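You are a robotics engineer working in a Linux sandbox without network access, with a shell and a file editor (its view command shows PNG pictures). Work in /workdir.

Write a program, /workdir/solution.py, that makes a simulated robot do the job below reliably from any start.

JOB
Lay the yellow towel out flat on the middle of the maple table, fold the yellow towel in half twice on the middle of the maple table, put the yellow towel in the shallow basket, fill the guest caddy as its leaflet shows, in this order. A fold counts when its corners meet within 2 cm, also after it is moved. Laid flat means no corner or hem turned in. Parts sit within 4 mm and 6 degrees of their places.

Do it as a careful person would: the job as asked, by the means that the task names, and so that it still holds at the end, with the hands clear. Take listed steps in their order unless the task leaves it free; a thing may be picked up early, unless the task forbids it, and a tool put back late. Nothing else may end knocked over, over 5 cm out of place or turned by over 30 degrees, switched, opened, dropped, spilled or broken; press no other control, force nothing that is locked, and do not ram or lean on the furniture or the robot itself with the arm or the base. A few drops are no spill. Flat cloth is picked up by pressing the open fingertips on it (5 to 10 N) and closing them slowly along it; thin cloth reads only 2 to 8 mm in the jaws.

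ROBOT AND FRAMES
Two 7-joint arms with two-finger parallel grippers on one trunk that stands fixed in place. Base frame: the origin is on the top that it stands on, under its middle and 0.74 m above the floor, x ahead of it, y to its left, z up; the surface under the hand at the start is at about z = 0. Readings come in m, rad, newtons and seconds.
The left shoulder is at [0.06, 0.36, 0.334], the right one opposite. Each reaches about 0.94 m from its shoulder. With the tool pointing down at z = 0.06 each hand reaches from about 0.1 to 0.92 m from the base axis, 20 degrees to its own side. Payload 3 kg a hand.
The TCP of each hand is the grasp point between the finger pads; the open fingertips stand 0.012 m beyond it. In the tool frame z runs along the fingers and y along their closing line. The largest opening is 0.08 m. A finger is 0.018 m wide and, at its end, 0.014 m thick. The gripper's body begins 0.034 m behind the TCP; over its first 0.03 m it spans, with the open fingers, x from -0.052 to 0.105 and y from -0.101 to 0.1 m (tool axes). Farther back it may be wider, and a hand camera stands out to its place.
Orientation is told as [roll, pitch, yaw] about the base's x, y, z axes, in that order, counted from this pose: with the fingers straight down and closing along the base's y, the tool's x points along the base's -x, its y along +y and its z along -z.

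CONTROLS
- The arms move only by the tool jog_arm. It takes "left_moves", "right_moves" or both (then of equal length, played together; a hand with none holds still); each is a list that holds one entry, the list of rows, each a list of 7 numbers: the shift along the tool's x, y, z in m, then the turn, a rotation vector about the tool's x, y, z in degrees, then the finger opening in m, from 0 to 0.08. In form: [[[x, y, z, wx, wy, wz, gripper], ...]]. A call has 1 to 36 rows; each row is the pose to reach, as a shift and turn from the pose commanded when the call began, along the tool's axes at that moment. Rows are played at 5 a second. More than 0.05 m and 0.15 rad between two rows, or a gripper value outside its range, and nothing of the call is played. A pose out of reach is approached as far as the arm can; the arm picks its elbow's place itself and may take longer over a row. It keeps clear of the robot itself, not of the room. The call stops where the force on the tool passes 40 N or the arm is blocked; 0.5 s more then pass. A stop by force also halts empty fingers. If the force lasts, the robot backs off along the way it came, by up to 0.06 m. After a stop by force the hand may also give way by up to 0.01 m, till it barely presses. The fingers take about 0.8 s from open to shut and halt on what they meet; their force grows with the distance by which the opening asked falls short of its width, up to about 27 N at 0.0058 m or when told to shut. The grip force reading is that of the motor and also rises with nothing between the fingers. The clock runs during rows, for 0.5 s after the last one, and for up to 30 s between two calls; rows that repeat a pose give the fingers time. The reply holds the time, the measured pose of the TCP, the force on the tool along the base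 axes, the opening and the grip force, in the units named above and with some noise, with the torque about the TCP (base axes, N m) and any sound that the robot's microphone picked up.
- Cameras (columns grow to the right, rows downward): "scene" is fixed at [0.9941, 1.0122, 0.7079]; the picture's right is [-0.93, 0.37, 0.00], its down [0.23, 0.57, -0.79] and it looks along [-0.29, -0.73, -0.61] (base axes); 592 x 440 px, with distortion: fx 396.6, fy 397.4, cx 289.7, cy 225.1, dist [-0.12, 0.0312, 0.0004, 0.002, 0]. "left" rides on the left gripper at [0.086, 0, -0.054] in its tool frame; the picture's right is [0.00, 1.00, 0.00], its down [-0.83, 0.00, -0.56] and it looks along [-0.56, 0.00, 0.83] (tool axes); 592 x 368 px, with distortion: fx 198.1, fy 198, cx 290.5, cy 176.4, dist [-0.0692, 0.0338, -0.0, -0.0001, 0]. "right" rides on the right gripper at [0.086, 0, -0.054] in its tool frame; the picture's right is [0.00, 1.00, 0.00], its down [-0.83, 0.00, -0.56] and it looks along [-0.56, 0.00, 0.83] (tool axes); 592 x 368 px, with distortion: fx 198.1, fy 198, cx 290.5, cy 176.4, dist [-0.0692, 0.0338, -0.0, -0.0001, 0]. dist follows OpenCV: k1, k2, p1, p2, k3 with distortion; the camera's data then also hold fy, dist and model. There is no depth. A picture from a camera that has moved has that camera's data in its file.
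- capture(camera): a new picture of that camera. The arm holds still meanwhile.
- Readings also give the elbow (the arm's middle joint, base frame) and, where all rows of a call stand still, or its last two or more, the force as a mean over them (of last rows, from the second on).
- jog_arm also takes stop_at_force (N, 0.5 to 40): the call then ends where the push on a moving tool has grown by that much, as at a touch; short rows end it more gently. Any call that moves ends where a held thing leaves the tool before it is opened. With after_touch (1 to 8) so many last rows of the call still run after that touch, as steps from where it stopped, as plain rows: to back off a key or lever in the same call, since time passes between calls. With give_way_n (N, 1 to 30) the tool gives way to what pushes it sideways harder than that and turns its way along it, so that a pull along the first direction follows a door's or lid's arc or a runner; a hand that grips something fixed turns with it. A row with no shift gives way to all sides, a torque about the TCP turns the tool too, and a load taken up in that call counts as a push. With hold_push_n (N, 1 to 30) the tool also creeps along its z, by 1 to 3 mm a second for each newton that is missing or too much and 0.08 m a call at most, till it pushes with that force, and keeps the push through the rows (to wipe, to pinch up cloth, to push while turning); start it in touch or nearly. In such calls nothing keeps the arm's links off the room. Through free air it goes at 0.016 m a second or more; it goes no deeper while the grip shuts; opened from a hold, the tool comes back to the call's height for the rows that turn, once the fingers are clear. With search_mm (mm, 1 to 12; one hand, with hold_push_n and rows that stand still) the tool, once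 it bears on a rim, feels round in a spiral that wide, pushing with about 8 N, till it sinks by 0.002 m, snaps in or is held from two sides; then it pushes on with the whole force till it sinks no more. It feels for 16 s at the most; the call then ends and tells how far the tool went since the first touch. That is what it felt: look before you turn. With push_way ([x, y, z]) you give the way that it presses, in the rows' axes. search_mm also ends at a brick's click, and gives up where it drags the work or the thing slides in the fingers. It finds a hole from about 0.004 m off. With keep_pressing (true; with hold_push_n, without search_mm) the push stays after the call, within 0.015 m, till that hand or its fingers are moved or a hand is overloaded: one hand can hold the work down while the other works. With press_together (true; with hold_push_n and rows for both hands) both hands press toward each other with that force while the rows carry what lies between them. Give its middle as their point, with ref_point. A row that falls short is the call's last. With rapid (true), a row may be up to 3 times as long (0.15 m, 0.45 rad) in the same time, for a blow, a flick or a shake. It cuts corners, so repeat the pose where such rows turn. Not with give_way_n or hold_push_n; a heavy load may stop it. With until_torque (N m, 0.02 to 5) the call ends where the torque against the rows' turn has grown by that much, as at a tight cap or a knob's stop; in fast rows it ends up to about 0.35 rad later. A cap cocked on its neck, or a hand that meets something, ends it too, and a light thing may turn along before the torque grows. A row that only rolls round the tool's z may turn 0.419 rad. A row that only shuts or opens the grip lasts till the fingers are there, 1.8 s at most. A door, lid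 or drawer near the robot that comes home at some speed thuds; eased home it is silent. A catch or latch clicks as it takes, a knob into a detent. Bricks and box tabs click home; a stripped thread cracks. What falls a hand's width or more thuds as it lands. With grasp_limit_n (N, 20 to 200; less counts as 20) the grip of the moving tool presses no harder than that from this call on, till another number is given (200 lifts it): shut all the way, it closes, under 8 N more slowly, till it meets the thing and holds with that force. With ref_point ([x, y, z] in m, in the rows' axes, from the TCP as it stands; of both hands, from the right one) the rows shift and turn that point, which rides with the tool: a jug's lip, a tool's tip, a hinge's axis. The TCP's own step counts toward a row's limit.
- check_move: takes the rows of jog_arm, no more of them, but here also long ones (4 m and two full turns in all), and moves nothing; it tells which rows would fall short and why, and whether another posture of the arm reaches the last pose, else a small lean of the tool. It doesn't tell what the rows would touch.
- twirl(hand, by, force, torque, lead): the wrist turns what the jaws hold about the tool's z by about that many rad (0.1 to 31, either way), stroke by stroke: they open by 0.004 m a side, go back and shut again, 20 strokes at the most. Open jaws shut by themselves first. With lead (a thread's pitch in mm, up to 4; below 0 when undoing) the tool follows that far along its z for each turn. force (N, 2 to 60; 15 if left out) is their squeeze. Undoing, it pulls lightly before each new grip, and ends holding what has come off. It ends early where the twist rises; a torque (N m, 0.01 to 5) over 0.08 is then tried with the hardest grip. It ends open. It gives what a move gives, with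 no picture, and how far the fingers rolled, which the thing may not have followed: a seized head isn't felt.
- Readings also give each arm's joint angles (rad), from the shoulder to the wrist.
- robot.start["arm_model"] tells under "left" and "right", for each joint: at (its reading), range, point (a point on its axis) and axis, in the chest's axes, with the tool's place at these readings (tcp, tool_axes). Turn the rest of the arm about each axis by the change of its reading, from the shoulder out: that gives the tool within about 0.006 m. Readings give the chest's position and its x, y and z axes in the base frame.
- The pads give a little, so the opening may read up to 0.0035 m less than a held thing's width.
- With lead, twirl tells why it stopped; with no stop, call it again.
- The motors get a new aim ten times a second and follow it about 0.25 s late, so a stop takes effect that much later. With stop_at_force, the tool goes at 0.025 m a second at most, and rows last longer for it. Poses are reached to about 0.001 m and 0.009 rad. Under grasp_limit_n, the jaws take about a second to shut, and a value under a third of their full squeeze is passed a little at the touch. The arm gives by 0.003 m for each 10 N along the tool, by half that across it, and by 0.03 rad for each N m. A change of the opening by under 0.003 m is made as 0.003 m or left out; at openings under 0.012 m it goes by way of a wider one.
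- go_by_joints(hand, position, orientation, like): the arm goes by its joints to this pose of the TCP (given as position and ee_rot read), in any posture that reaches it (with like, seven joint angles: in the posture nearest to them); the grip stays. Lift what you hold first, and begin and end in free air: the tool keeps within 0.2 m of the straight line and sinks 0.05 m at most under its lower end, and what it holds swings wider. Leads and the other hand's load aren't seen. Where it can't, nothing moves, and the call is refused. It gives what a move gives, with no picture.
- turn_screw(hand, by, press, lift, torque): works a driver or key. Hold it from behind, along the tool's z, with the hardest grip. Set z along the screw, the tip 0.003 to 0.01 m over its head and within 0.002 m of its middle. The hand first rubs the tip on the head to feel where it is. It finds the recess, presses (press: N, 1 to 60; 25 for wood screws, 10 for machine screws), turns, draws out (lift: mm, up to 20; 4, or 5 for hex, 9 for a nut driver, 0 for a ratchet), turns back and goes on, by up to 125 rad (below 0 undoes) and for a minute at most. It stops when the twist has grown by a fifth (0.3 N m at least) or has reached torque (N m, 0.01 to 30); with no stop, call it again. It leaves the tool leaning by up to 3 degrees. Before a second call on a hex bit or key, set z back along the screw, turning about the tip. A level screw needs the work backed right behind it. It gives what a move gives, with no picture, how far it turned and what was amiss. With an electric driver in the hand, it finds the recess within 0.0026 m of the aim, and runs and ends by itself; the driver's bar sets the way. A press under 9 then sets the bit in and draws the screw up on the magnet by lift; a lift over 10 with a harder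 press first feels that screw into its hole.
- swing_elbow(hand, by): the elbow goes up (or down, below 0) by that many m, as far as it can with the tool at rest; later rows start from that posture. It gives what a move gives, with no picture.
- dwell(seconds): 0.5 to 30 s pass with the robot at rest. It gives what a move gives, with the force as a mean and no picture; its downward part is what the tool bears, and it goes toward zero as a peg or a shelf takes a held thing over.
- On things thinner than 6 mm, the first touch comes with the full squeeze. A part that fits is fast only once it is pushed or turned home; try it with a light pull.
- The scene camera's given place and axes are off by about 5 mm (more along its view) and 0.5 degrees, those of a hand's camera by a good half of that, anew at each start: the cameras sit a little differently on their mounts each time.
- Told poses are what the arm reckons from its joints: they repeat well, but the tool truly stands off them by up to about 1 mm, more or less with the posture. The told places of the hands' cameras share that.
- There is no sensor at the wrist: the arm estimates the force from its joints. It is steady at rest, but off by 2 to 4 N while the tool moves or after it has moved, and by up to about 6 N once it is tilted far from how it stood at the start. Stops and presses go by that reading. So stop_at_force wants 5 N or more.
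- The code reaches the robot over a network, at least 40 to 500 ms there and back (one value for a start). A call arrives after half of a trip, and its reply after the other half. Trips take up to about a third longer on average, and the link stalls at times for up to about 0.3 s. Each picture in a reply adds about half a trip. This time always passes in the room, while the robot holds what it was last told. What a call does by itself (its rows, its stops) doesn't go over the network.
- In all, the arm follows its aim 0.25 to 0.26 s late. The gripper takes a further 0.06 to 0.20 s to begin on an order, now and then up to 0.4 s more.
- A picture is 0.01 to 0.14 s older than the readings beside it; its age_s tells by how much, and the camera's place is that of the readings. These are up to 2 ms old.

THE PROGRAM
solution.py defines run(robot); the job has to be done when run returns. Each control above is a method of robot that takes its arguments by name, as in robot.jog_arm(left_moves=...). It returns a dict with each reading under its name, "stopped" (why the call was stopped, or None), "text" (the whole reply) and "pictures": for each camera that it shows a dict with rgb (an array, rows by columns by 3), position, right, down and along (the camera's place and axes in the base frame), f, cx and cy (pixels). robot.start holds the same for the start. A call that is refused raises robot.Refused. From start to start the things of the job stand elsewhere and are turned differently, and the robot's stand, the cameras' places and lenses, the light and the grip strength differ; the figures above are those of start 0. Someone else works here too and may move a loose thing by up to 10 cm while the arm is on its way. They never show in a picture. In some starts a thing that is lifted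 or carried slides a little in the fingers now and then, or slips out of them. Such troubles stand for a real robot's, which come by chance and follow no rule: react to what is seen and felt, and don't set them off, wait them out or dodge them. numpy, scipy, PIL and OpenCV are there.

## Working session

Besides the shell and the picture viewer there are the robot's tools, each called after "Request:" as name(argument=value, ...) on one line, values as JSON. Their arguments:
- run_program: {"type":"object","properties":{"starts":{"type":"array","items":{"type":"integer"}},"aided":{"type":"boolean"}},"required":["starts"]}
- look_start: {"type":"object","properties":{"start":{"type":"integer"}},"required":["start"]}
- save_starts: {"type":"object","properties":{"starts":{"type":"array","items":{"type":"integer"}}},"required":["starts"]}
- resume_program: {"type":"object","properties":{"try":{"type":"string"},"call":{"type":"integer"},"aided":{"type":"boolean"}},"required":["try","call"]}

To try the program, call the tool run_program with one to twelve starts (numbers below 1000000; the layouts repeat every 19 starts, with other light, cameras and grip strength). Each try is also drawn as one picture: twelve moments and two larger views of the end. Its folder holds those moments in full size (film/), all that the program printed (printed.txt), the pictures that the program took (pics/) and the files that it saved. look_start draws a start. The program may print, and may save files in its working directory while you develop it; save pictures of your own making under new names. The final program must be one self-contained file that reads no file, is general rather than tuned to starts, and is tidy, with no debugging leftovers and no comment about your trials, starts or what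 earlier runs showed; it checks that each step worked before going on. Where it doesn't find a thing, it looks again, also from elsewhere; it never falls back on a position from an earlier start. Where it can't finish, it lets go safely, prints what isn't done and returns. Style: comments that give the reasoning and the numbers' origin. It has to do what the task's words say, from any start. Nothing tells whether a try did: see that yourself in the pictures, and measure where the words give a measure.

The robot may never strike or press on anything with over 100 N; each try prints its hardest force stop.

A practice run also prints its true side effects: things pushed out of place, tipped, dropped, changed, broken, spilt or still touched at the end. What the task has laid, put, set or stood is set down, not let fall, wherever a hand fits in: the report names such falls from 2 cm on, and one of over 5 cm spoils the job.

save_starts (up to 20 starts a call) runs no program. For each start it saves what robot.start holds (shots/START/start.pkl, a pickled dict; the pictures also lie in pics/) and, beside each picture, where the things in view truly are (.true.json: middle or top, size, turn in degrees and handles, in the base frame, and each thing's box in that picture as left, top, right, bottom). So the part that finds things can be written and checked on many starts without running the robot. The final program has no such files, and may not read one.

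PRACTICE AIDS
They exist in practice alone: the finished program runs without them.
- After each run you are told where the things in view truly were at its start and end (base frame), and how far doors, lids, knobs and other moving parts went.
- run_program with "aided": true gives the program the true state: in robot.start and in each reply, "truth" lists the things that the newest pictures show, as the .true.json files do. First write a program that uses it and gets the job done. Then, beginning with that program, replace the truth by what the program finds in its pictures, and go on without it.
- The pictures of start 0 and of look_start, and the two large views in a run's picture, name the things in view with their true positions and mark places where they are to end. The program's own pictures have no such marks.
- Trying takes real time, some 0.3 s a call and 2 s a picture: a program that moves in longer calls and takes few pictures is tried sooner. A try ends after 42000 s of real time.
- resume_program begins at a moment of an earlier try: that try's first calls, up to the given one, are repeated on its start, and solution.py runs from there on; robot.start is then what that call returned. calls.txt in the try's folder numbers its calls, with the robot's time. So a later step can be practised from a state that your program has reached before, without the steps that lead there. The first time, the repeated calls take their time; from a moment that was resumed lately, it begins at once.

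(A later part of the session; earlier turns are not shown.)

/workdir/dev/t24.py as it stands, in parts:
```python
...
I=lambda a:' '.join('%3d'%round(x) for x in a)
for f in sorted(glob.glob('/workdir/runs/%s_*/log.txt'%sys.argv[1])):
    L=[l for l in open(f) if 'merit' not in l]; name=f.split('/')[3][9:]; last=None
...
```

Request:
run_program(starts=[1200,1201,1202,1203,1204,1205,1206,1207,1209,1212,1214,1216], aided=true)

```text
start 1200: the program ran to its end; ended at 642 s after 320 calls; force stops 0; side effects: towel basket was pushed out of place; fingertip towel is still touched; picture: runs/075_start1200/film.png
truly, at the start (base frame, m): yellow towel middle [0.537, 0.179, 0.022], its own corners [[0.521, 0.118, 0.003], [0.447, 0.237, 0.004], [0.51, 0.242, 0.041], [0.593, 0.085, 0.003]], 29% lying open; middle of the maple table top [0.46, 0.18, 0.0], turned 90.0 degrees; towel basket top [0.534, 0.545, 0.008], turned 103.0 degrees; bamboo guest caddy middle [0.636, -0.131, 0.008], turned -83.0 degrees; mini shampoo middle [0.419, -0.094, 0.043], turned 93.0 degrees; mini lotion middle [0.427, -0.25, 0.043], turned 93.0 degrees; mini body wash middle [0.422, -0.144, 0.043], turned 93.0 degrees; votive candle middle [0.425, -0.197, 0.025], turned 93.0 degrees; round guest dish middle [0.49, -0.105, 0.015], turned 93.0 degrees; guest cup middle [0.497, -0.235, 0.039], turned 93.0 degrees; round guest soap middle [0.495, -0.172, 0.015], turned 93.0 degrees; gray toiletry tray middle [0.46, -0.17, 0.007], turned 93.0 degrees; shallow basket middle [0.534, 0.545, 0.023], turned 103.0 degrees
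truly, at the end (base frame, m): yellow towel middle [0.645, 0.144, 0.015], its own corners [[0.701, 0.239, 0.003], [0.713, 0.239, 0.008], [0.72, 0.238, 0.012], [0.702, 0.247, 0.026]], 24% lying open; middle of the maple table top [0.46, 0.18, 0.0], turned 90.0 degrees; towel basket top [0.283, 0.506, 0.008], turned 2.0 degrees; bamboo guest caddy middle [0.636, -0.131, 0.008], turned -83.0 degrees; mini shampoo middle [0.419, -0.094, 0.043], turned 93.0 degrees; mini lotion middle [0.427, -0.25, 0.043], turned 93.0 degrees; mini body wash middle [0.422, -0.144, 0.043], turned 93.0 degrees; votive candle middle [0.425, -0.197, 0.025], turned 93.0 degrees; round guest dish middle [0.49, -0.105, 0.015], turned 93.0 degrees; guest cup middle [0.497, -0.235, 0.039], turned 93.0 degrees; round guest soap middle [0.495, -0.172, 0.015], turned 93.0 degrees; gray toiletry tray middle [0.46, -0.17, 0.007], turned 93.0 degrees; guest caddy leaflet middle [0.198, -0.076, 0.133], turned 98.0 degrees; shallow basket middle [0.283, 0.506, 0.023], turned 2.0 degrees
Trouble: a layer of the towel was left behind.
Trouble: the towel's corners do not meet.
Trouble: the towel's corners do not meet.
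Trouble: the towel's corners do not meet.
Trouble: stopped in row 3 (left hand): the held thing left the tool; the commanded pose is now the measured one.
Trouble: a layer of the towel was left behind.
TIME UP

start 1201: the program ran to its end; ended at 640 s after 293 calls; force stops 0; side effects: towel basket was pushed out of place; fingertip towel is still touched; picture: runs/075_start1201/film.png
truly, at the start (base frame, m): yellow towel middle [0.537, 0.229, 0.022], its own corners [[0.521, 0.168, 0.003], [0.447, 0.287, 0.004], [0.51, 0.292, 0.041], [0.593, 0.135, 0.003]], 29% lying open; middle of the maple table top [0.46, 0.23, 0.0], turned 90.0 degrees; towel basket top [0.522, 0.573, 0.008], turned 80.0 degrees; bamboo guest caddy middle [0.633, -0.095, 0.008], turned 95.0 degrees; mini shampoo middle [0.404, -0.067, 0.043], turned 96.0 degrees; mini lotion middle [0.421, -0.222, 0.043], turned 96.0 degrees; mini body wash middle [0.41, -0.117, 0.043], turned 96.0 degrees; votive candle middle [0.415, -0.169, 0.025], turned 96.0 degrees; round guest dish middle [0.475, -0.073, 0.015], turned 96.0 degrees; guest cup middle [0.49, -0.202, 0.039], turned 96.0 degrees; round guest soap middle [0.485, -0.14, 0.015], turned 96.0 degrees; gray toiletry tray middle [0.45, -0.14, 0.007], turned 96.0 degrees; shallow basket middle [0.522, 0.573, 0.023], turned 80.0 degrees
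truly, at the end (base frame, m): yellow towel middle [0.475, 0.25, 0.221], its own corners [[0.525, 0.408, 0.274], [0.519, 0.103, 0.267], [0.467, 0.059, 0.109], [0.441, 0.442, 0.097]], 23% lying open; middle of the maple table top [0.46, 0.23, 0.0], turned 90.0 degrees; towel basket top [0.27, 0.577, 0.008], turned 178.0 degrees; bamboo guest caddy middle [0.633, -0.095, 0.008], turned 95.0 degrees; mini shampoo middle [0.404, -0.067, 0.043], turned 96.0 degrees; mini lotion middle [0.421, -0.222, 0.043], turned 96.0 degrees; mini body wash middle [0.41, -0.117, 0.043], turned 96.0 degrees; votive candle middle [0.415, -0.169, 0.025], turned 96.0 degrees; round guest dish middle [0.475, -0.073, 0.015], turned 96.0 degrees; guest cup middle [0.49, -0.202, 0.039], turned 96.0 degrees; round guest soap middle [0.485, -0.14, 0.015], turned 96.0 degrees; guest caddy leaflet middle [0.217, -0.022, 0.133], turned 92.0 degrees; gray toiletry tray middle [0.45, -0.14, 0.007], turned 96.0 degrees; shallow basket middle [0.27, 0.577, 0.023], turned 178.0 degrees
Trouble: the towel's corners do not meet.
Trouble: the towel's corners do not meet.
Trouble: the towel's corners do not meet.
Trouble: the towel's corners do not meet.
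Trouble: a pinch came up empty.
Trouble: a pinch came up empty.
Trouble: a pinch came up empty.
Trouble: a pinch came up empty.
TIME UP

start 1202: the program ran to its end; ended at 491 s after 261 calls; force stops 0; side effects: none; picture: runs/075_start1202/film.png
truly, at the start (base frame, m): yellow towel middle [0.537, 0.329, 0.022], its own corners [[0.521, 0.268, 0.003], [0.447, 0.387, 0.004], [0.51, 0.392, 0.041], [0.593, 0.235, 0.003]], 29% lying open; middle of the maple table top [0.46, 0.33, 0.0], turned 90.0 degrees; towel basket top [0.484, 0.58, 0.008], turned 95.0 degrees; bamboo guest caddy middle [0.635, 0.047, 0.008], turned -103.0 degrees; mini shampoo middle [0.402, 0.048, 0.043], turned 95.0 degrees; mini lotion middle [0.414, -0.107, 0.043], turned 95.0 degrees; mini body wash middle [0.406, -0.002, 0.043], turned 95.0 degrees; votive candle middle [0.41, -0.055, 0.025], turned 95.0 degrees; round guest dish middle [0.473, 0.04, 0.015], turned 95.0 degrees; guest cup middle [0.483, -0.09, 0.039], turned 95.0 degrees; round guest soap middle [0.48, -0.027, 0.015], turned 95.0 degrees; shallow basket middle [0.484, 0.58, 0.023], turned 95.0 degrees; gray toiletry tray middle [0.445, -0.027, 0.007], turned 95.0 degrees
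truly, at the end (base frame, m): yellow towel middle [0.483, 0.57, 0.023], its own corners [[0.379, 0.635, 0.015], [0.373, 0.617, 0.029], [0.392, 0.613, 0.011], [0.393, 0.634, 0.011]], 26% lying open; middle of the maple table top [0.46, 0.33, 0.0], turned 90.0 degrees; towel basket top [0.486, 0.583, 0.008], turned 93.0 degrees; bamboo guest caddy middle [0.636, -0.062, 0.008], turned -101.0 degrees; mini shampoo middle [0.402, 0.048, 0.043], turned 95.0 degrees; mini lotion middle [0.414, -0.107, 0.043], turned 95.0 degrees; mini body wash middle [0.406, -0.002, 0.043], turned 95.0 degrees; votive candle middle [0.41, -0.055, 0.025], turned 95.0 degrees; round guest dish middle [0.473, 0.04, 0.015], turned 95.0 degrees; guest cup middle [0.483, -0.09, 0.039], turned 95.0 degrees; round guest soap middle [0.48, -0.027, 0.015], turned 95.0 degrees; shallow basket middle [0.486, 0.583, 0.023], turned 93.0 degrees; red t-shirt middle [0.347, -0.311, 0.036], its own corners (two of the hem, then the upper outer ends) [[0.426, -0.307, 0.005], [0.354, -0.315, 0.005], [0.298, -0.213, 0.005], [0.402, -0.388, 0.005]], the middle of its top edge [0.263, -0.288, 0.009], 20% lying open; small wash tub middle [0.35, -0.302, 0.023], turned 90.0 degrees
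Trouble: stopped in row 5 (left hand): the held thing left the tool; the commanded pose is now the measured one.
Trouble: a layer of the towel was left behind.
Done: the towel lies folded in the basket and the caddy is filled.

start 1203: the program ran to its end; ended at 641 s after 317 calls; force stops 0; side effects: towel basket was pushed out of place; fingertip towel is still touched; picture: runs/075_start1203/film.png
truly, at the start (base frame, m): yellow towel middle [0.537, 0.079, 0.022], its own corners [[0.521, 0.018, 0.003], [0.447, 0.137, 0.004], [0.51, 0.142, 0.041], [0.593, -0.015, 0.003]], 29% lying open; middle of the maple table top [0.46, 0.08, 0.0], turned 90.0 degrees; towel basket top [0.529, 0.389, 0.008], turned 107.0 degrees; bamboo guest caddy middle [0.64, -0.317, 0.008], turned -95.0 degrees; mini shampoo middle [0.408, -0.192, 0.043], turned 90.0 degrees; mini lotion middle [0.408, -0.348, 0.043], turned 90.0 degrees; mini body wash middle [0.408, -0.242, 0.043], turned 90.0 degrees; votive candle middle [0.408, -0.295, 0.025], turned 90.0 degrees; round guest dish middle [0.478, -0.206, 0.015], turned 90.0 degrees; guest cup middle [0.478, -0.336, 0.039], turned 90.0 degrees; round guest soap middle [0.48, -0.273, 0.015], turned 90.0 degrees; gray toiletry tray middle [0.445, -0.27, 0.007], turned 90.0 degrees; guest caddy leaflet middle [0.247, -0.148, 0.133], turned 87.0 degrees; shallow basket middle [0.529, 0.389, 0.023], turned 107.0 degrees; red t-shirt middle [0.347, -0.561, 0.036], its own corners (two of the hem, then the upper outer ends) [[0.426, -0.557, 0.005], [0.354, -0.565, 0.005], [0.298, -0.463, 0.005], [0.402, -0.638, 0.005]], the middle of its top edge [0.263, -0.538, 0.009], 20% lying open; small wash tub middle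 [0.35, -0.552, 0.023], turned 90.0 degrees
truly, at the end (base frame, m): yellow towel middle [0.637, 0.068, 0.007], its own corners [[0.494, 0.191, 0.005], [0.658, -0.166, 0.003], [0.51, -0.04, 0.006], [0.73, 0.295, 0.013]], 58% lying open; middle of the maple table top [0.46, 0.08, 0.0], turned 90.0 degrees; bamboo guest caddy middle [0.64, -0.317, 0.008], turned -95.0 degrees; mini shampoo middle [0.408, -0.192, 0.043], turned 90.0 degrees; mini lotion middle [0.408, -0.348, 0.043], turned 90.0 degrees; mini body wash middle [0.408, -0.242, 0.043], turned 90.0 degrees; votive candle middle [0.408, -0.295, 0.025], turned 90.0 degrees; round guest dish middle [0.478, -0.206, 0.015], turned 90.0 degrees; guest cup middle [0.478, -0.336, 0.039], turned 90.0 degrees; round guest soap middle [0.48, -0.273, 0.015], turned 90.0 degrees; gray toiletry tray middle [0.445, -0.27, 0.007], turned 90.0 degrees; shallow basket middle [0.281, 0.412, 0.023], turned 179.0 degrees; guest caddy leaflet middle [0.247, -0.148, 0.133], turned 87.0 degrees
Trouble: stopped in row 3 (right hand): the held thing left the tool; the commanded pose is now the measured one.
Trouble: a pinch came up empty.
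Trouble: stopped in row 3 (left hand): the held thing left the tool; the commanded pose is now the measured one.
Trouble: a layer of the towel was left behind.
Trouble: the towel's corners do not meet.
Trouble: the towel's corners do not meet.
Trouble: the towel's corners do not meet.
Trouble: stopped in row 3 (right hand): the held thing left the tool; the commanded pose is now the measured one.
TIME UP

start 1204: the program ran to its end; ended at 456 s after 231 calls; force stops 0; side effects: none; picture: runs/075_start1204/film.png
truly, at the start (base frame, m): yellow towel middle [0.537, 0.179, 0.022], its own corners [[0.521, 0.118, 0.003], [0.447, 0.237, 0.004], [0.51, 0.242, 0.041], [0.593, 0.085, 0.003]], 29% lying open; middle of the maple table top [0.46, 0.18, 0.0], turned 90.0 degrees; towel basket top [0.478, 0.44, 0.008], turned 95.0 degrees; bamboo guest caddy middle [0.606, -0.073, 0.008], turned 88.0 degrees; mini shampoo middle [0.408, -0.092, 0.043], turned 90.0 degrees; mini lotion middle [0.408, -0.248, 0.043], turned 90.0 degrees; mini body wash middle [0.408, -0.142, 0.043], turned 90.0 degrees; votive candle middle [0.408, -0.195, 0.025], turned 90.0 degrees; round guest dish middle [0.478, -0.106, 0.015], turned 90.0 degrees; guest cup middle [0.478, -0.236, 0.039], turned 90.0 degrees; round guest soap middle [0.48, -0.173, 0.015], turned 90.0 degrees; gray toiletry tray middle [0.445, -0.17, 0.007], turned 90.0 degrees; shallow basket middle [0.478, 0.44, 0.023], turned 95.0 degrees
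truly, at the end (base frame, m): yellow towel middle [0.481, 0.424, 0.024], its own corners [[0.39, 0.465, 0.011], [0.393, 0.485, 0.011], [0.375, 0.485, 0.013], [0.367, 0.469, 0.026]], 26% lying open; middle of the maple table top [0.46, 0.18, 0.0], turned 90.0 degrees; towel basket top [0.466, 0.431, 0.008], turned 94.0 degrees; bamboo guest caddy middle [0.606, -0.073, 0.008], turned 88.0 degrees; mini shampoo middle [0.408, -0.092, 0.043], turned 90.0 degrees; mini lotion middle [0.408, -0.248, 0.043], turned 90.0 degrees; mini body wash middle [0.408, -0.142, 0.043], turned 90.0 degrees; votive candle middle [0.408, -0.195, 0.025], turned 90.0 degrees; round guest dish middle [0.478, -0.106, 0.015], turned 90.0 degrees; guest cup middle [0.478, -0.236, 0.039], turned 90.0 degrees; round guest soap middle [0.48, -0.173, 0.015], turned 90.0 degrees; red t-shirt middle [0.347, -0.461, 0.036], its own corners (two of the hem, then the upper outer ends) [[0.426, -0.457, 0.005], [0.354, -0.465, 0.005], [0.298, -0.363, 0.005], [0.402, -0.538, 0.005]], the middle of its top edge [0.263, -0.438, 0.009], 20% lying open; shallow basket middle [0.466, 0.431, 0.023], turned 94.0 degrees; small wash tub middle [0.35, -0.452, 0.023], turned 90.0 degrees; small towel tub middle [0.377, 0.74, 0.023], turned 80.0 degrees
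Trouble: stopped in row 3 (left hand): the held thing left the tool; the commanded pose is now the measured one.
Trouble: a layer of the towel was left behind.
Done: the towel lies folded in the basket and the caddy is filled.

start 1205: the program ran to its end; ended at 643 s after 303 calls; force stops 0; side effects: towel basket was pushed out of place; picture: runs/075_start1205/film.png
truly, at the start (base frame, m): yellow towel middle [0.537, 0.179, 0.022], its own corners [[0.521, 0.118, 0.003], [0.447, 0.237, 0.004], [0.508, 0.241, 0.041], [0.594, 0.086, 0.003]], 29% lying open; middle of the maple table top [0.46, 0.18, 0.0], turned 90.0 degrees; towel basket top [0.499, 0.412, 0.008], turned 100.0 degrees; bamboo guest caddy middle [0.655, -0.199, 0.008], turned -104.0 degrees; mini shampoo middle [0.421, -0.107, 0.043], turned 82.0 degrees; mini lotion middle [0.4, -0.261, 0.043], turned 82.0 degrees; mini body wash middle [0.414, -0.156, 0.043], turned 82.0 degrees; votive candle middle [0.407, -0.209, 0.025], turned 82.0 degrees; round guest dish middle [0.488, -0.13, 0.015], turned 82.0 degrees; guest cup middle [0.471, -0.259, 0.039], turned 82.0 degrees; round guest soap middle [0.481, -0.196, 0.015], turned 82.0 degrees; gray toiletry tray middle [0.447, -0.189, 0.007], turned 82.0 degrees; shallow basket middle [0.499, 0.412, 0.023], turned 100.0 degrees; red t-shirt middle [0.347, -0.461, 0.036], its own corners (two of the hem, then the upper outer ends) [[0.426, -0.457, 0.005], [0.354, -0.465, 0.005], [0.298, -0.363, 0.005], [0.402, -0.538, 0.005]], the middle of its top edge [0.263, -0.438, 0.009], 20% lying open; small wash tub middle [0.35, -0.452, 0.023], turned 90.0 degrees; guest caddy leaflet middle [0.211, -0.046, 0.133], turned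 97.0 degrees
truly, at the end (base frame, m): yellow towel middle [0.646, 0.133, 0.012], its own corners [[0.701, 0.221, 0.003], [0.715, 0.216, 0.003], [0.722, 0.234, 0.007], [0.7, 0.245, 0.016]], 29% lying open; middle of the maple table top [0.46, 0.18, 0.0], turned 90.0 degrees; towel basket top [0.478, 0.352, 0.008], turned -24.0 degrees; bamboo guest caddy middle [0.655, -0.199, 0.008], turned -104.0 degrees; mini shampoo middle [0.421, -0.107, 0.043], turned 82.0 degrees; mini lotion middle [0.4, -0.261, 0.043], turned 82.0 degrees; mini body wash middle [0.414, -0.156, 0.043], turned 82.0 degrees; votive candle middle [0.407, -0.209, 0.025], turned 82.0 degrees; round guest dish middle [0.488, -0.13, 0.015], turned 82.0 degrees; guest cup middle [0.471, -0.259, 0.039], turned 82.0 degrees; round guest soap middle [0.481, -0.196, 0.015], turned 82.0 degrees; gray toiletry tray middle [0.447, -0.189, 0.007], turned 82.0 degrees; red t-shirt middle [0.347, -0.461, 0.036], its own corners (two of the hem, then the upper outer ends) [[0.426, -0.457, 0.005], [0.354, -0.465, 0.005], [0.298, -0.363, 0.005], [0.402, -0.538, 0.005]], the middle of its top edge [0.263, -0.438, 0.009], 20% lying open; small wash tub middle [0.35, -0.452, 0.023], turned 90.0 degrees; shallow basket middle [0.478, 0.352, 0.023], turned -24.0 degrees; guest caddy leaflet middle [0.211, -0.046, 0.133], turned 97.0 degrees
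Trouble: the towel's corners do not meet.
Trouble: the towel's corners do not meet.
Trouble: the towel's corners do not meet.
Trouble: the towel's corners do not meet.
Trouble: stopped in row 4 (left hand): the held thing left the tool; the commanded pose is now the measured one.
Trouble: a pinch came up empty.
Trouble: a layer of the towel was left behind.
TIME UP

start 1206: the program ran to its end; ended at 545 s after 265 calls; force stops 0; side effects: none; picture: runs/075_start1206/film.png
truly, at the start (base frame, m): yellow towel middle [0.537, 0.329, 0.022], its own corners [[0.521, 0.268, 0.003], [0.447, 0.387, 0.004], [0.51, 0.392, 0.041], [0.593, 0.235, 0.003]], 29% lying open; middle of the maple table top [0.46, 0.33, 0.0], turned 90.0 degrees; towel basket top [0.531, 0.569, 0.008], turned 88.0 degrees; bamboo guest caddy middle [0.631, -0.008, 0.008], turned 100.0 degrees; mini shampoo middle [0.405, 0.054, 0.043], turned 95.0 degrees; mini lotion middle [0.418, -0.101, 0.043], turned 95.0 degrees; mini body wash middle [0.409, 0.005, 0.043], turned 95.0 degrees; votive candle middle [0.414, -0.048, 0.025], turned 95.0 degrees; round guest dish middle [0.476, 0.047, 0.015], turned 95.0 degrees; guest cup middle [0.487, -0.083, 0.039], turned 95.0 degrees; round guest soap middle [0.484, -0.02, 0.015], turned 95.0 degrees; gray toiletry tray middle [0.448, -0.02, 0.007], turned 95.0 degrees; shallow basket middle [0.531, 0.569, 0.023], turned 88.0 degrees; guest caddy leaflet middle [0.21, 0.07, 0.133], turned 98.0 degrees; red t-shirt middle [0.347, -0.311, 0.036], its own corners (two of the hem, then the upper outer ends) [[0.426, -0.307, 0.005], [0.354, -0.315, 0.005], [0.298, -0.213, 0.005], [0.402, -0.388, 0.005]], the middle of its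 top edge [0.263, -0.288, 0.009], 20% lying open; small wash tub middle [0.35, -0.302, 0.023], turned 90.0 degrees
truly, at the end (base frame, m): yellow towel middle [0.528, 0.561, 0.022], its own corners [[0.444, 0.63, 0.012], [0.46, 0.63, 0.011], [0.419, 0.618, 0.019], [0.432, 0.639, 0.011]], 26% lying open; middle of the maple table top [0.46, 0.33, 0.0], turned 90.0 degrees; towel basket top [0.522, 0.569, 0.008], turned 86.0 degrees; bamboo guest caddy middle [0.63, -0.059, 0.008], turned 100.0 degrees; mini shampoo middle [0.405, 0.054, 0.043], turned 95.0 degrees; mini lotion middle [0.418, -0.101, 0.043], turned 95.0 degrees; mini body wash middle [0.409, 0.005, 0.043], turned 95.0 degrees; votive candle middle [0.414, -0.048, 0.025], turned 95.0 degrees; round guest dish middle [0.476, 0.047, 0.015], turned 95.0 degrees; guest cup middle [0.487, -0.083, 0.039], turned 95.0 degrees; round guest soap middle [0.484, -0.02, 0.015], turned 95.0 degrees; shallow basket middle [0.522, 0.569, 0.023], turned 86.0 degrees; red t-shirt middle [0.347, -0.311, 0.036], its own corners (two of the hem, then the upper outer ends) [[0.426, -0.307, 0.005], [0.354, -0.315, 0.005], [0.298, -0.213, 0.005], [0.402, -0.388, 0.005]], the middle of its top edge [0.263, -0.288, 0.009], 20% lying open; small wash tub middle [0.35, -0.302, 0.023], turned 90.0 degrees
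Trouble: a pinch came up empty.
Done: the towel lies folded in the basket and the caddy is filled.

start 1207: the program ran to its end; ended at 495 s after 242 calls; force stops 0; side effects: none; picture: runs/075_start1207/film.png
truly, at the start (base frame, m): yellow towel middle [0.537, 0.279, 0.022], its own corners [[0.521, 0.218, 0.003], [0.447, 0.337, 0.004], [0.51, 0.342, 0.041], [0.593, 0.185, 0.003]], 29% lying open; middle of the maple table top [0.46, 0.28, 0.0], turned 90.0 degrees; towel basket top [0.548, 0.574, 0.008], turned 87.0 degrees; bamboo guest caddy middle [0.648, -0.005, 0.008], turned -79.0 degrees; mini shampoo middle [0.437, -0.004, 0.043], turned 78.0 degrees; mini lotion middle [0.406, -0.156, 0.043], turned 78.0 degrees; mini body wash middle [0.427, -0.053, 0.043], turned 78.0 degrees; votive candle middle [0.417, -0.105, 0.025], turned 78.0 degrees; round guest dish middle [0.503, -0.031, 0.015], turned 78.0 degrees; guest cup middle [0.477, -0.159, 0.039], turned 78.0 degrees; round guest soap middle [0.492, -0.097, 0.015], turned 78.0 degrees; gray toiletry tray middle [0.458, -0.087, 0.007], turned 78.0 degrees; shallow basket middle [0.548, 0.574, 0.023], turned 87.0 degrees; guest caddy leaflet middle [0.226, 0.007, 0.133], turned 93.0 degrees; red t-shirt middle [0.347, -0.361, 0.036], its own corners (two of the hem, then the upper outer ends) [[0.426, -0.357, 0.005], [0.354, -0.365, 0.005], [0.298, -0.263, 0.005], [0.402, -0.438, 0.005]], the middle of its top edge [0.263, -0.338, 0.009], 20% lying open; small wash tub middle [0.35, -0.352, 0.023], turned 90.0 degrees
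truly, at the end (base frame, m): yellow towel middle [0.547, 0.574, 0.021], its own corners [[0.65, 0.52, 0.03], [0.643, 0.502, 0.019], [0.649, 0.507, 0.011], [0.626, 0.508, 0.011]], 25% lying open; middle of the maple table top [0.46, 0.28, 0.0], turned 90.0 degrees; towel basket top [0.545, 0.572, 0.008], turned 89.0 degrees; bamboo guest caddy middle [0.648, -0.058, 0.008], turned -80.0 degrees; mini shampoo middle [0.437, -0.004, 0.043], turned 78.0 degrees; mini lotion middle [0.406, -0.156, 0.043], turned 78.0 degrees; mini body wash middle [0.427, -0.053, 0.043], turned 78.0 degrees; votive candle middle [0.417, -0.105, 0.025], turned 78.0 degrees; round guest dish middle [0.503, -0.031, 0.015], turned 78.0 degrees; guest cup middle [0.477, -0.159, 0.039], turned 78.0 degrees; round guest soap middle [0.492, -0.097, 0.015], turned 78.0 degrees; red t-shirt middle [0.347, -0.361, 0.036], its own corners (two of the hem, then the upper outer ends) [[0.426, -0.357, 0.005], [0.354, -0.365, 0.005], [0.298, -0.263, 0.005], [0.402, -0.438, 0.005]], the middle of its top edge [0.263, -0.338, 0.009], 20% lying open; shallow basket middle [0.545, 0.572, 0.023], turned 89.0 degrees; small wash tub middle [0.35, -0.352, 0.023], turned 90.0 degrees
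Done: the towel lies folded in the basket and the caddy is filled.

start 1209: the program ran to its end; ended at 479 s after 225 calls; force stops 0; side effects: none; picture: runs/075_start1209/film.png
truly, at the start (base frame, m): yellow towel middle [0.537, 0.179, 0.022], its own corners [[0.521, 0.118, 0.003], [0.447, 0.237, 0.004], [0.51, 0.242, 0.041], [0.593, 0.085, 0.003]], 29% lying open; middle of the maple table top [0.46, 0.18, 0.0], turned 90.0 degrees; towel basket top [0.524, 0.508, 0.008], turned 95.0 degrees; bamboo guest caddy middle [0.611, -0.205, 0.008], turned -86.0 degrees; mini shampoo middle [0.402, -0.098, 0.043], turned 90.0 degrees; mini lotion middle [0.4, -0.254, 0.043], turned 90.0 degrees; mini body wash middle [0.401, -0.148, 0.043], turned 90.0 degrees; votive candle middle [0.401, -0.201, 0.025], turned 90.0 degrees; round guest dish middle [0.471, -0.113, 0.015], turned 90.0 degrees; guest cup middle [0.47, -0.243, 0.039], turned 90.0 degrees; round guest soap middle [0.473, -0.18, 0.015], turned 90.0 degrees; gray toiletry tray middle [0.438, -0.176, 0.007], turned 90.0 degrees; guest caddy leaflet middle [0.22, -0.04, 0.133], turned 91.0 degrees; shallow basket middle [0.524, 0.508, 0.023], turned 95.0 degrees; red t-shirt middle [0.347, -0.461, 0.036], its own corners (two of the hem, then the upper outer ends) [[0.426, -0.457, 0.005], [0.354, -0.465, 0.005], [0.298, -0.363, 0.005], [0.402, -0.538, 0.005]], the middle of its top edge [0.263, -0.438, 0.009], 20% lying open; small wash tub middle [0.35, -0.452, 0.023], turned 90.0 degrees
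truly, at the end (base frame, m): yellow towel middle [0.52, 0.52, 0.023], its own corners [[0.621, 0.481, 0.011], [0.617, 0.476, 0.015], [0.621, 0.461, 0.016], [0.626, 0.477, 0.032]], 24% lying open; middle of the maple table top [0.46, 0.18, 0.0], turned 90.0 degrees; towel basket top [0.519, 0.508, 0.008], turned 97.0 degrees; bamboo guest caddy middle [0.611, -0.205, 0.008], turned -86.0 degrees; mini shampoo middle [0.402, -0.098, 0.043], turned 90.0 degrees; mini lotion middle [0.4, -0.254, 0.043], turned 90.0 degrees; mini body wash middle [0.401, -0.148, 0.043], turned 90.0 degrees; votive candle middle [0.401, -0.201, 0.025], turned 90.0 degrees; round guest dish middle [0.471, -0.113, 0.015], turned 90.0 degrees; guest cup middle [0.47, -0.243, 0.039], turned 90.0 degrees; round guest soap middle [0.473, -0.18, 0.015], turned 90.0 degrees; red t-shirt middle [0.347, -0.461, 0.036], its own corners (two of the hem, then the upper outer ends) [[0.426, -0.457, 0.005], [0.354, -0.465, 0.005], [0.298, -0.363, 0.005], [0.402, -0.538, 0.005]], the middle of its top edge [0.263, -0.438, 0.009], 20% lying open; shallow basket middle [0.519, 0.508, 0.023], turned 97.0 degrees; small wash tub middle [0.35, -0.452, 0.023], turned 90.0 degrees; small towel tub middle [0.416, 0.805, 0.023], turned 91.0 degrees
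Done: the towel lies folded in the basket and the caddy is filled.

start 1212: the program ran to its end; ended at 644 s after 283 calls; force stops 0; side effects: towel basket was pushed out of place; picture: runs/075_start1212/film.png
truly, at the start (base frame, m): yellow towel middle [0.537, -0.121, 0.022], its own corners [[0.521, -0.182, 0.003], [0.447, -0.063, 0.004], [0.51, -0.058, 0.041], [0.593, -0.215, 0.003]], 29% lying open; middle of the maple table top [0.46, -0.12, 0.0], turned 90.0 degrees; towel basket top [0.512, 0.164, 0.008], turned 80.0 degrees; bamboo guest caddy middle [0.65, -0.441, 0.008], turned 85.0 degrees; mini shampoo middle [0.408, -0.402, 0.043], turned 99.0 degrees; mini lotion middle [0.431, -0.556, 0.043], turned 99.0 degrees; mini body wash middle [0.415, -0.451, 0.043], turned 99.0 degrees; votive candle middle [0.423, -0.504, 0.025], turned 99.0 degrees; round guest dish middle [0.479, -0.405, 0.015], turned 99.0 degrees; guest cup middle [0.499, -0.534, 0.039], turned 99.0 degrees; round guest soap middle [0.491, -0.471, 0.015], turned 99.0 degrees; guest caddy leaflet middle [0.235, -0.405, 0.133], turned 89.0 degrees; gray toiletry tray middle [0.456, -0.473, 0.007], turned 99.0 degrees; shallow basket middle [0.512, 0.164, 0.023], turned 80.0 degrees; red t-shirt middle [0.347, -0.761, 0.036], its own corners (two of the hem, then the upper outer ends) [[0.426, -0.757, 0.005], [0.354, -0.765, 0.005], [0.298, -0.663, 0.005], [0.402, -0.838, 0.005]], the middle of its top edge [0.263, -0.738, 0.009], 20% lying open; small wash tub middle [0.35, -0.752, 0.023], turned 90.0 degrees
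truly, at the end (base frame, m): yellow towel middle [0.579, -0.087, 0.003], its own corners [[0.44, 0.108, 0.003], [0.441, -0.287, 0.005], [0.708, -0.298, 0.005], [0.71, 0.119, 0.004]], 98% lying open; middle of the maple table top [0.46, -0.12, 0.0], turned 90.0 degrees; towel basket top [0.228, 0.116, 0.008], turned 177.0 degrees; bamboo guest caddy middle [0.65, -0.441, 0.008], turned 85.0 degrees; mini shampoo middle [0.408, -0.402, 0.043], turned 99.0 degrees; mini lotion middle [0.431, -0.556, 0.043], turned 99.0 degrees; mini body wash middle [0.415, -0.451, 0.043], turned 99.0 degrees; votive candle middle [0.423, -0.504, 0.025], turned 99.0 degrees; round guest dish middle [0.479, -0.405, 0.015], turned 99.0 degrees; guest cup middle [0.499, -0.534, 0.039], turned 99.0 degrees; round guest soap middle [0.491, -0.471, 0.015], turned 99.0 degrees; gray toiletry tray middle [0.456, -0.473, 0.007], turned 99.0 degrees; guest caddy leaflet middle [0.235, -0.405, 0.133], turned 89.0 degrees; red t-shirt middle [0.347, -0.761, 0.036], its own corners (two of the hem, then the upper outer ends) [[0.426, -0.757, 0.005], [0.354, -0.765, 0.005], [0.298, -0.663, 0.005], [0.402, -0.838, 0.005]], the middle of its top edge [0.263, -0.738, 0.009], 20% lying open; small wash tub middle [0.35, -0.752, 0.023], turned 90.0 degrees
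Trouble: the towel's corners do not meet.
Trouble: the towel's corners do not meet.
Trouble: the towel's corners do not meet.
Trouble: the towel's corners do not meet.
Trouble: stopped in row 3 (left hand): the held thing left the tool; the commanded pose is now the measured one.
Trouble: a pinch came up empty.
TIME UP

start 1214: the program ran to its end; ended at 640 s after 305 calls; force stops 0; side effects: towel basket was pushed out of place; picture: runs/075_start1214/film.png
truly, at the start (base frame, m): yellow towel middle [0.536, 0.177, 0.024], its own corners [[0.521, 0.118, 0.003], [0.449, 0.24, 0.003], [0.503, 0.226, 0.052], [0.592, 0.084, 0.003]], 27% lying open; middle of the maple table top [0.46, 0.18, 0.0], turned 90.0 degrees; towel basket top [0.504, 0.428, 0.008], turned 61.0 degrees; bamboo guest caddy middle [0.637, -0.166, 0.008], turned 92.0 degrees; mini shampoo middle [0.422, -0.095, 0.043], turned 88.0 degrees; mini lotion middle [0.417, -0.251, 0.043], turned 88.0 degrees; mini body wash middle [0.421, -0.145, 0.043], turned 88.0 degrees; votive candle middle [0.419, -0.198, 0.025], turned 88.0 degrees; round guest dish middle [0.492, -0.111, 0.015], turned 88.0 degrees; guest cup middle [0.487, -0.241, 0.039], turned 88.0 degrees; round guest soap middle [0.491, -0.178, 0.015], turned 88.0 degrees; shallow basket middle [0.504, 0.428, 0.023], turned 61.0 degrees; gray toiletry tray middle [0.457, -0.174, 0.007], turned 88.0 degrees; red t-shirt middle [0.347, -0.461, 0.036], its own corners (two of the hem, then the upper outer ends) [[0.426, -0.457, 0.005], [0.354, -0.465, 0.005], [0.298, -0.363, 0.005], [0.402, -0.538, 0.005]], the middle of its top edge [0.263, -0.438, 0.009], 20% lying open; guest caddy leaflet middle [0.226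, -0.044, 0.133], turned 82.0 degrees; small wash tub middle [0.35, -0.452, 0.023], turned 90.0 degrees
truly, at the end (base frame, m): yellow towel middle [0.627, 0.189, 0.006], its own corners [[0.728, 0.322, 0.004], [0.711, 0.331, 0.008], [0.729, 0.068, 0.009], [0.726, 0.051, 0.003]], 50% lying open; middle of the maple table top [0.46, 0.18, 0.0], turned 90.0 degrees; towel basket top [0.28, 0.514, 0.008], turned 179.0 degrees; bamboo guest caddy middle [0.637, -0.166, 0.008], turned 92.0 degrees; mini shampoo middle [0.422, -0.095, 0.043], turned 88.0 degrees; mini lotion middle [0.417, -0.251, 0.043], turned 88.0 degrees; mini body wash middle [0.421, -0.145, 0.043], turned 88.0 degrees; votive candle middle [0.419, -0.198, 0.025], turned 88.0 degrees; round guest dish middle [0.492, -0.111, 0.015], turned 88.0 degrees; guest cup middle [0.487, -0.241, 0.039], turned 88.0 degrees; round guest soap middle [0.491, -0.178, 0.015], turned 88.0 degrees; guest caddy leaflet middle [0.226, -0.044, 0.133], turned 82.0 degrees; gray toiletry tray middle [0.457, -0.174, 0.007], turned 88.0 degrees; shallow basket middle [0.28, 0.514, 0.023], turned 179.0 degrees
Trouble: a layer of the towel was left behind.
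Trouble: the towel's corners do not meet.
Trouble: the towel's corners do not meet.
Trouble: the towel's corners do not meet.
Trouble: a pinch came up empty.
Trouble: a layer of the towel was left behind.
TIME UP

start 1216: the program ran to its end; ended at 644 s after 323 calls; force stops 0; side effects: towel basket was pushed out of place; picture: runs/075_start1216/film.png
truly, at the start (base frame, m): yellow towel middle [0.537, 0.179, 0.022], its own corners [[0.521, 0.118, 0.003], [0.447, 0.237, 0.004], [0.51, 0.242, 0.041], [0.593, 0.085, 0.003]], 29% lying open; middle of the maple table top [0.46, 0.18, 0.0], turned 90.0 degrees; towel basket top [0.507, 0.483, 0.008], turned 110.0 degrees; bamboo guest caddy middle [0.648, -0.106, 0.008], turned -94.0 degrees; mini shampoo middle [0.406, -0.099, 0.043], turned 91.0 degrees; mini lotion middle [0.408, -0.255, 0.043], turned 91.0 degrees; mini body wash middle [0.406, -0.149, 0.043], turned 91.0 degrees; votive candle middle [0.407, -0.202, 0.025], turned 91.0 degrees; round guest dish middle [0.476, -0.112, 0.015], turned 91.0 degrees; guest cup middle [0.478, -0.242, 0.039], turned 91.0 degrees; round guest soap middle [0.479, -0.179, 0.015], turned 91.0 degrees; gray toiletry tray middle [0.444, -0.177, 0.007], turned 91.0 degrees; shallow basket middle [0.507, 0.483, 0.023], turned 110.0 degrees; guest caddy leaflet middle [0.193, -0.07, 0.133], turned 99.0 degrees; red t-shirt middle [0.347, -0.461, 0.036], its own corners (two of the hem, then the upper outer ends) [[0.426, -0.457, 0.005], [0.354, -0.465, 0.005], [0.298, -0.363, 0.005], [0.402, -0.538, 0.005]], the middle of its top edge [0.263, -0.438, 0.009], 20% lying open; small wash tub middle [0.35, -0.452, 0.023], turned 90.0 degrees
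truly, at the end (base frame, m): yellow towel middle [0.628, 0.177, 0.006], its own corners [[0.712, 0.321, 0.003], [0.743, 0.295, 0.01], [0.72, 0.025, 0.003], [0.726, 0.055, 0.011]], 53% lying open; middle of the maple table top [0.46, 0.18, 0.0], turned 90.0 degrees; towel basket top [0.279, 0.484, 0.008], turned 1.0 degrees; bamboo guest caddy middle [0.648, -0.106, 0.008], turned -94.0 degrees; mini shampoo middle [0.406, -0.099, 0.043], turned 91.0 degrees; mini lotion middle [0.408, -0.255, 0.043], turned 91.0 degrees; mini body wash middle [0.406, -0.149, 0.043], turned 91.0 degrees; votive candle middle [0.407, -0.202, 0.025], turned 91.0 degrees; round guest dish middle [0.476, -0.112, 0.015], turned 91.0 degrees; guest cup middle [0.478, -0.242, 0.039], turned 91.0 degrees; round guest soap middle [0.479, -0.179, 0.015], turned 91.0 degrees; gray toiletry tray middle [0.444, -0.177, 0.007], turned 91.0 degrees; red t-shirt middle [0.347, -0.461, 0.036], its own corners (two of the hem, then the upper outer ends) [[0.426, -0.457, 0.005], [0.354, -0.465, 0.005], [0.298, -0.363, 0.005], [0.402, -0.538, 0.005]], the middle of its top edge [0.263, -0.438, 0.009], 20% lying open; guest caddy leaflet middle [0.193, -0.07, 0.133], turned 99.0 degrees; small wash tub middle [0.35, -0.452, 0.023], turned 90.0 degrees
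Trouble: the towel's corners do not meet.
Trouble: the towel's corners do not meet.
Trouble: the towel's corners do not meet.
Trouble: the towel's corners do not meet.
Trouble: a pinch came up empty.
Trouble: a pinch came up empty.
Trouble: a layer of the towel was left behind.
Trouble: the towel's corners do not meet.
Trouble: the towel's corners do not meet.
Trouble: the towel's corners do not meet.
TIME UP
```

```bash
cd /workdir; python3 dev/t24.py 075 2>/dev/null | head -60; grep "^S start\|^S open\|^smooth\|^END" runs/075_*/log.txt | sed 's/runs\/075_//; s/\/log.txt//' | cut -c1-150
```

```text
1200 2 [-26,18] [4,19] [5 3] f16
1200 2 [-24,20] [6,27] [3 2] f19
1200 2 [-12,7] [3,7] [-2  1] f8
1200 2 [-8,4] [3,9] [-6 -2] f7
1201 2 [28,-26] [6,26] [9 1] f21
1202 2 [4,17] [18,-19] [5 3] f16
1202 2 [5,17] [-13,12] [0 0] f12
1202   4   out -22  -4   4 -14  along  -1  -7   7  16  gap 27 [3 4] f10
1203 2 [-9,12] [3,12] [ 7 -2] f12
1203 2 [-8,8] [4,13] [ 1 -3] f9
1203   4   out -10  -7   7 -17  along -11  -3   3  16  gap 28 [10  6] f11
1204 2 [-12,7] [5,6] [1 3] f10
1204 2 [-5,-2] [5,8] [-5  1] f8
1204   4   out -19  -2   2 -16  along  -8  -8   8  19  gap 30 [6 8] f14
1205 2 [32,-27] [7,25] [4 8] f18
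1205 2 [0,0] [5,10] [4 1] f11
1205 2 [-7,8] [5,12] [-1 -2] f9
1205   4   out -18  -4   4 -18  along  -4  -9   9  20  gap 33 [8 8] f11
1206 2 [0,0] [3,15] [3 3] f14
1206   4   out  -7  -8   8 -12  along -20  -5   5  12  gap 33 [0 1] f11
1207 2 [2,13] [-19,14] [2 2] f14
1207   4   out  -7  -6   6 -12  along -23   1  -1   4  gap 28 [-4  6] f9
1209 2 [0,0] [7,14] [4 1] f14
1209   4   out -13  -7   7  -7  along  -3   0   0   5  gap 19 [0 3] f8
1212 2 [26,26] [5,-20] [7 5] f17
1212   4   out  21  37 -37  -9  along -120 -137 137 107  gap 283 [67 28] f63
1214 2 [23,-15] [2,18] [3 3] f12
1214 2 [-16,6] [4,18] [-5  1] f8
1214   4   out -11  -2   2 -15  along -16   5  -5  -1  gap 22 [0 5] f18
1214 2 [-20,16] [2,15] [2 3] f14
1214 2 [-17,9] [3,17] [-3  1] f12
1216 2 [33,-28] [1,30] [8 7] f20
1216 2 [31,-24] [5,24] [4 7] f16
1216 2 [31,-26] [6,30] [6 3] f20
table 8 mean out -13  -5   5 -14 along -11  -3   3  11 sd out   5   2   2   3 along   8   4   4   7
start1202:S start out -22  -4   4 -14 | along  -1  -7   7  16 | z   3   3   6  19 | gap 27 | in 270 163 tcp 302.6 w 39.8 46.5 open 0.28 t=416
start1202:S open  out -23  -1   1 -17 | along  -5  -6   6  15 | z  11  11  16  29 | gap 27 | in  91 105 tcp 115.9 w 79.5 79.8 open 0.26 t=444
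start1202:smooth [7.3,-9.8] 17.23 [-3.8,-10.9] ledge 18
start1202:END t=482/1302  [[379,635,15],[373,617,29],[392,613,11],[393,634,11]] 0.26 GAP4 26
start1204:S start out -19  -2   2 -16 | along  -8  -8   8  19 | z   3   6   7  18 | gap 30 | in 263 162 tcp 301.9 w 40.1 46.1 open 0.29 t=379
start1204:S open  out -19   0   0 -16 | along  -6  -9   9  18 | z  11  11  14  26 | gap 32 | in  91 102 tcp 113.4 w 80.1 79.6 open 0.25 t=407
start1204:smooth [4.6,-12.1] 11.02 [15.5,6.3] ledge 17
start1204:END t=446/1189  [[390,465,11],[393,485,11],[375,485,13],[367,469,26]] 0.26 GAP4 31
start1206:S start out  -7  -8   8 -12 | along -20  -5   5  12 | z   3   6   3  14 | gap 33 | in 276 155 tcp 302.4 w 39.9 45.9 open 0.28 t=445
start1206:S open  out  -1  -3   3 -19 | along -22  -7   7  18 | z  11  13  12  19 | gap 44 | in  88 100 tcp 115.1 w 79.8 79.8 open 0.24 t=474
start1206:smooth [12.3,-17.8] 18.69 [10.6,-2.1] ledge 19
start1206:smooth [13.7,-7.3] 17.8 [10.6,-0.7] ledge 19
start1206:END t=535/1325  [[444,630,12],[460,630,11],[419,618,19],[432,639,11]] 0.26 GAP4 43
start1207:S start out  -7  -6   6 -12 | along -23   1  -1   4 | z   3   3   6  18 | gap 28 | in 299 158 tcp 302.6 w 40.0 45.8 open 0.27 t=398
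start1207:S open  out  -3  -3   3 -16 | along -19   3  -3   4 | z  11  11  19  30 | gap 26 | in 100 103 tcp 116.2 w 80.0 80.0 open 0.24 t=426
start1207:smooth [9.5,-21.7] 11.8 [2.8,1.0] ledge 18
start1207:smooth [8.9,-14.7] 13.19 [1.5,2.6] ledge 18
start1207:END t=485/1161  [[650,520,30],[643,502,19],[649,507,11],[626,508,11]] 0.25 GAP4 27
start1209:S start out -13  -7   7  -7 | along  -3   0   0   5 | z   3   8  12  22 | gap 19 | in 297 153 tcp 302.7 w 40.2 45.6 open 0.28 t=355
start1209:S open  out -12  -8   8  -6 | along   4  -1   1   9 | z  11  15  16  31 | gap 20 | in  90  97 tcp 116.4 w 80.0 79.6 open 0.23 t=386
start1209:smooth [6.1,-21.6] 15.14 [4.1,4.5] ledge 18
start1209:smooth [5.5,-17.3] 17.03 [4.1,5.7] ledge 18
start1209:smooth [5.9,-16.3] 16.57 [4.6,5.8] ledge 18
start1209:END t=468/1175  [[621,481,11],[617,476,15],[621,461,16],[626,477,32]] 0.24 GAP4 20
```

```bash
cd /workdir; for r in 075 074 073; do echo == $r; for f in runs/${r}_*/log.txt; do echo -n "$(echo $f | cut -c15-18) "; grep -A3 "^check [12]" $f | grep "^check [12]\|pinched\|lifted\|laid" | awk '/^check/{printf "| c%s ", $2} /pinched/{split($3,a,","); split($4,b,","); printf "%s p %s/%s ", $2, a[4], b[4]} /lifted/{printf "l %.1f/%.1f ", $2*1000, $3*1000} /laid/{printf "d %.1f/%.1f ", $2*1000, $3*1000}'; echo; done; done
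```

```text
== 075
1200 | c1 m1 p 7.5/7.3 l 3.1/6.2 d 2.9/5.9 | c2 m1 p 8.8/7.7 | c2 | c2 | c1 m1 p 6.2/6.4 l 5.5/4.4 d 5.5/4.4 | c2 m1 p 6.6/8.4 | c2 m2 p 12.8/9.2 l 11.9/9.2 d 7.7/8.8 
1201 | c1 m1 p 7.5/4.2 l 6.1/4.2 d 5.8/4.2 | c2 | c2 | c2 
1202 | c1 m1 p 7.0/7.3 l 4.2/4.2 d 4.2/3.9 | c2 m1 p 9.2/7.3 | c2 m2 p 8.7/8.1 l 8.1/7.8 d 7.6/7.6 
1203 | c1 m2 p 12.9/7.9 l 12.9/4.3 d 5.6/4.0 | c2 m1 p 7.9/7.6 | c2 m2 p 12.5/8.6 l 9.6/8.3 d 8.9/7.9 
1204 | c1 m1 p 7.0/6.1 l 6.1/5.6 d 4.1/5.4 | c2 m1 p 7.7/9.9 | c2 m2 p 12.2/8.2 l 10.9/8.0 d 8.3/7.1 
1205 | c1 m1 p 5.8/6.1 l 5.8/5.8 d 5.8/5.4 | c2 | c2 | c2 | c1 m1 p 2.9/4.2 l 2.9/4.2 d 2.2/4.2 | c2 m1 p 8.3/6.7 | c2 m2 p 11.8/9.0 l 8.6/9.0 d 7.4/8.3 
1206 | c1 m1 p 7.2/7.2 l 6.6/6.3 d 4.5/4.2 | c2 m1 p 12.3/8.7 l 11.1/7.5 d 8.4/4.8 
1207 | c1 m1 p 6.1/6.7 l 5.8/5.8 d 5.8/5.8 | c2 m1 p 10.9/8.6 l 10.2/6.7 d 8.0/5.8 
1209 | c1 m1 p 4.3/7.4 l 4.3/4.3 d 4.3/4.3 | c2 m1 p 8.2/8.6 l 7.8/7.4 d 6.6/4.3 
1212 | c1 m1 p 7.3/6.5 l 4.3/4.1 d 4.1/3.8 | c2 | c2 m1 p 7.8/8.9 l 4.6/7.8 d 4.3/4.3 
1214 | c1 m1 p 5.0/5.5 l 4.5/5.3 d 2.7/5.0 | c2 m1 p 8.5/4.0 | c2 m2 p 8.5/8.5 l 8.5/8.5 d 8.0/8.0 | c1 m1 p 5.7/6.0 l 5.5/5.5 d 5.5/5.3 | c2 m1 p 8.8/7.5 | c2 
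1216 | c1 m1 p 6.7/6.7 l 4.2/5.8 d 4.2/3.8 | c2 | c2 | c2 | c1 m1 p 5.8/6.1 l 5.8/5.8 d 5.8/5.8 | c2 m1 p 7.0/7.0 | c2 | c2 
== 074
1102 | c1 m1 p 4.3/4.3 l 4.3/4.3 d 4.0/4.3 | c2 m1 p 10.5/8.4 l 8.4/8.4 d 7.7/7.4 
1103 | c1 m1 p 6.5/5.6 l 5.6/5.6 d 5.6/5.3 | c2 m1 p 8.7/8.4 l 8.1/8.4 d 7.4/7.4 
1104 
1105 | c1 m1 p 7.0/7.0 l 5.9/6.3 d 5.6/4.2 | c2 m1 p 11.5/8.4 l 8.8/8.0 d 7.7/7.3 
1106 | c1 m1 p 7.0/4.1 l 4.1/4.1 d 4.1/4.1 | c2 m1 p 8.5/7.8 l 8.1/7.8 d 7.4/7.0 
1107 | c1 | c1 | c1 
1108 
1109 | c1 m1 p 4.3/4.2 l 4.2/4.2 d 3.8/4.0 | c2 m1 p 9.4/8.6 l 8.3/8.5 d 7.4/7.8 
1111 | c1 m1 p 4.0/4.3 l 3.9/4.2 d 3.9/4.2 | c2 m1 p 9.0/8.4 l 9.0/8.3 d 7.6/7.5 
1113 | c1 m1 p 7.7/5.9 l 4.1/5.6 d 3.9/5.5 | c2 m1 p 9.7/8.4 l 8.3/8.4 d 7.6/7.6 
1117 | c1 m1 p 6.4/6.1 l 5.5/5.5 d 5.5/5.2 | c2 m1 p 8.4/8.1 l 8.4/7.8 d 7.8/7.2 
1118 | c1 m1 p 4.3/7.3 l 4.3/4.3 d 4.1/4.1 | c2 m1 p 9.2/9.0 l 8.8/8.8 d 7.5/7.8 
== 073
1001 | c1 m1 p 6.8/6.4 l 5.9/6.1 d 4.0/4.2 | c2 m1 p 9.2/8.5 l 8.8/8.2 d 7.5/7.2 
1002 | c1 m1 p 4.2/4.2 l 4.2/4.1 d 4.0/4.2 | c2 m1 p 8.9/8.6 l 8.6/8.4 d 7.4/7.4 
1003 | c1 m1 p 6.4/6.1 l 5.8/5.5 d 4.1/5.2 | c2 m1 p 7.8/8.4 l 7.8/8.4 d 7.0/7.5 
1005 | c1 m1 p 7.4/6.1 l 3.8/5.8 d 3.8/3.8 | c2 m1 p 10.6/7.7 | c2 m2 p 9.0/9.0 l 8.6/9.0 d 8.6/8.6 
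1006 | c1 m1 p 3.9/5.0 l 3.9/5.0 d 3.9/4.9 | c2 m1 p 6.7/8.1 | c2 m2 p 9.7/8.8 l 8.5/8.7 d 8.1/8.3 
1007 | c1 m1 p 7.7/7.5 l 4.2/4.3 d 4.2/4.3 | c2 m1 p 9.4/8.8 l 9.0/8.7 d 7.8/7.8 | c1 m1 p 7.3/6.8 l 4.3/6.1 d 4.2/6.0 | c2 m1 p 9.2/8.5 l 8.8/8.5 d 7.5/7.5 
1008 | c1 m1 p 4.1/4.1 l 4.1/4.1 d 3.8/4.1 | c2 m1 p 8.9/8.9 l 8.9/8.9 d 7.7/7.7 
1009 | c1 m1 p 6.5/4.2 l 6.1/4.2 d 4.2/4.2 | c2 m1 p 6.5/8.7 | c2 m2 p 8.7/9.1 l 8.7/9.1 d 8.4/9.1 
1011 | c1 m1 p 5.9/5.3 l 5.9/5.3 d 3.8/5.3 | c2 m1 p 8.8/8.0 l 8.4/7.7 d 7.3/7.0 
1012 | c1 m1 p 6.7/6.5 l 4.3/6.1 d 4.3/5.8 | c2 m1 p 9.2/8.5 l 9.0/8.3 d 8.1/7.5 | c1 m1 p 4.5/6.5 
1013 | c1 m1 p 6.0/6.6 l 5.7/4.0 d 5.3/4.1 | c2 m1 p 8.3/9.4 l 8.1/8.2 d 7.1/7.5 
1018 | c1 m1 p 4.7/4.3 l 4.3/4.3 d 4.3/4.3 | c2 m1 p 6.8/8.6 | c2 m2 p 13.0/10.1 l 11.2/10.1 d 8.3/9.4 
```

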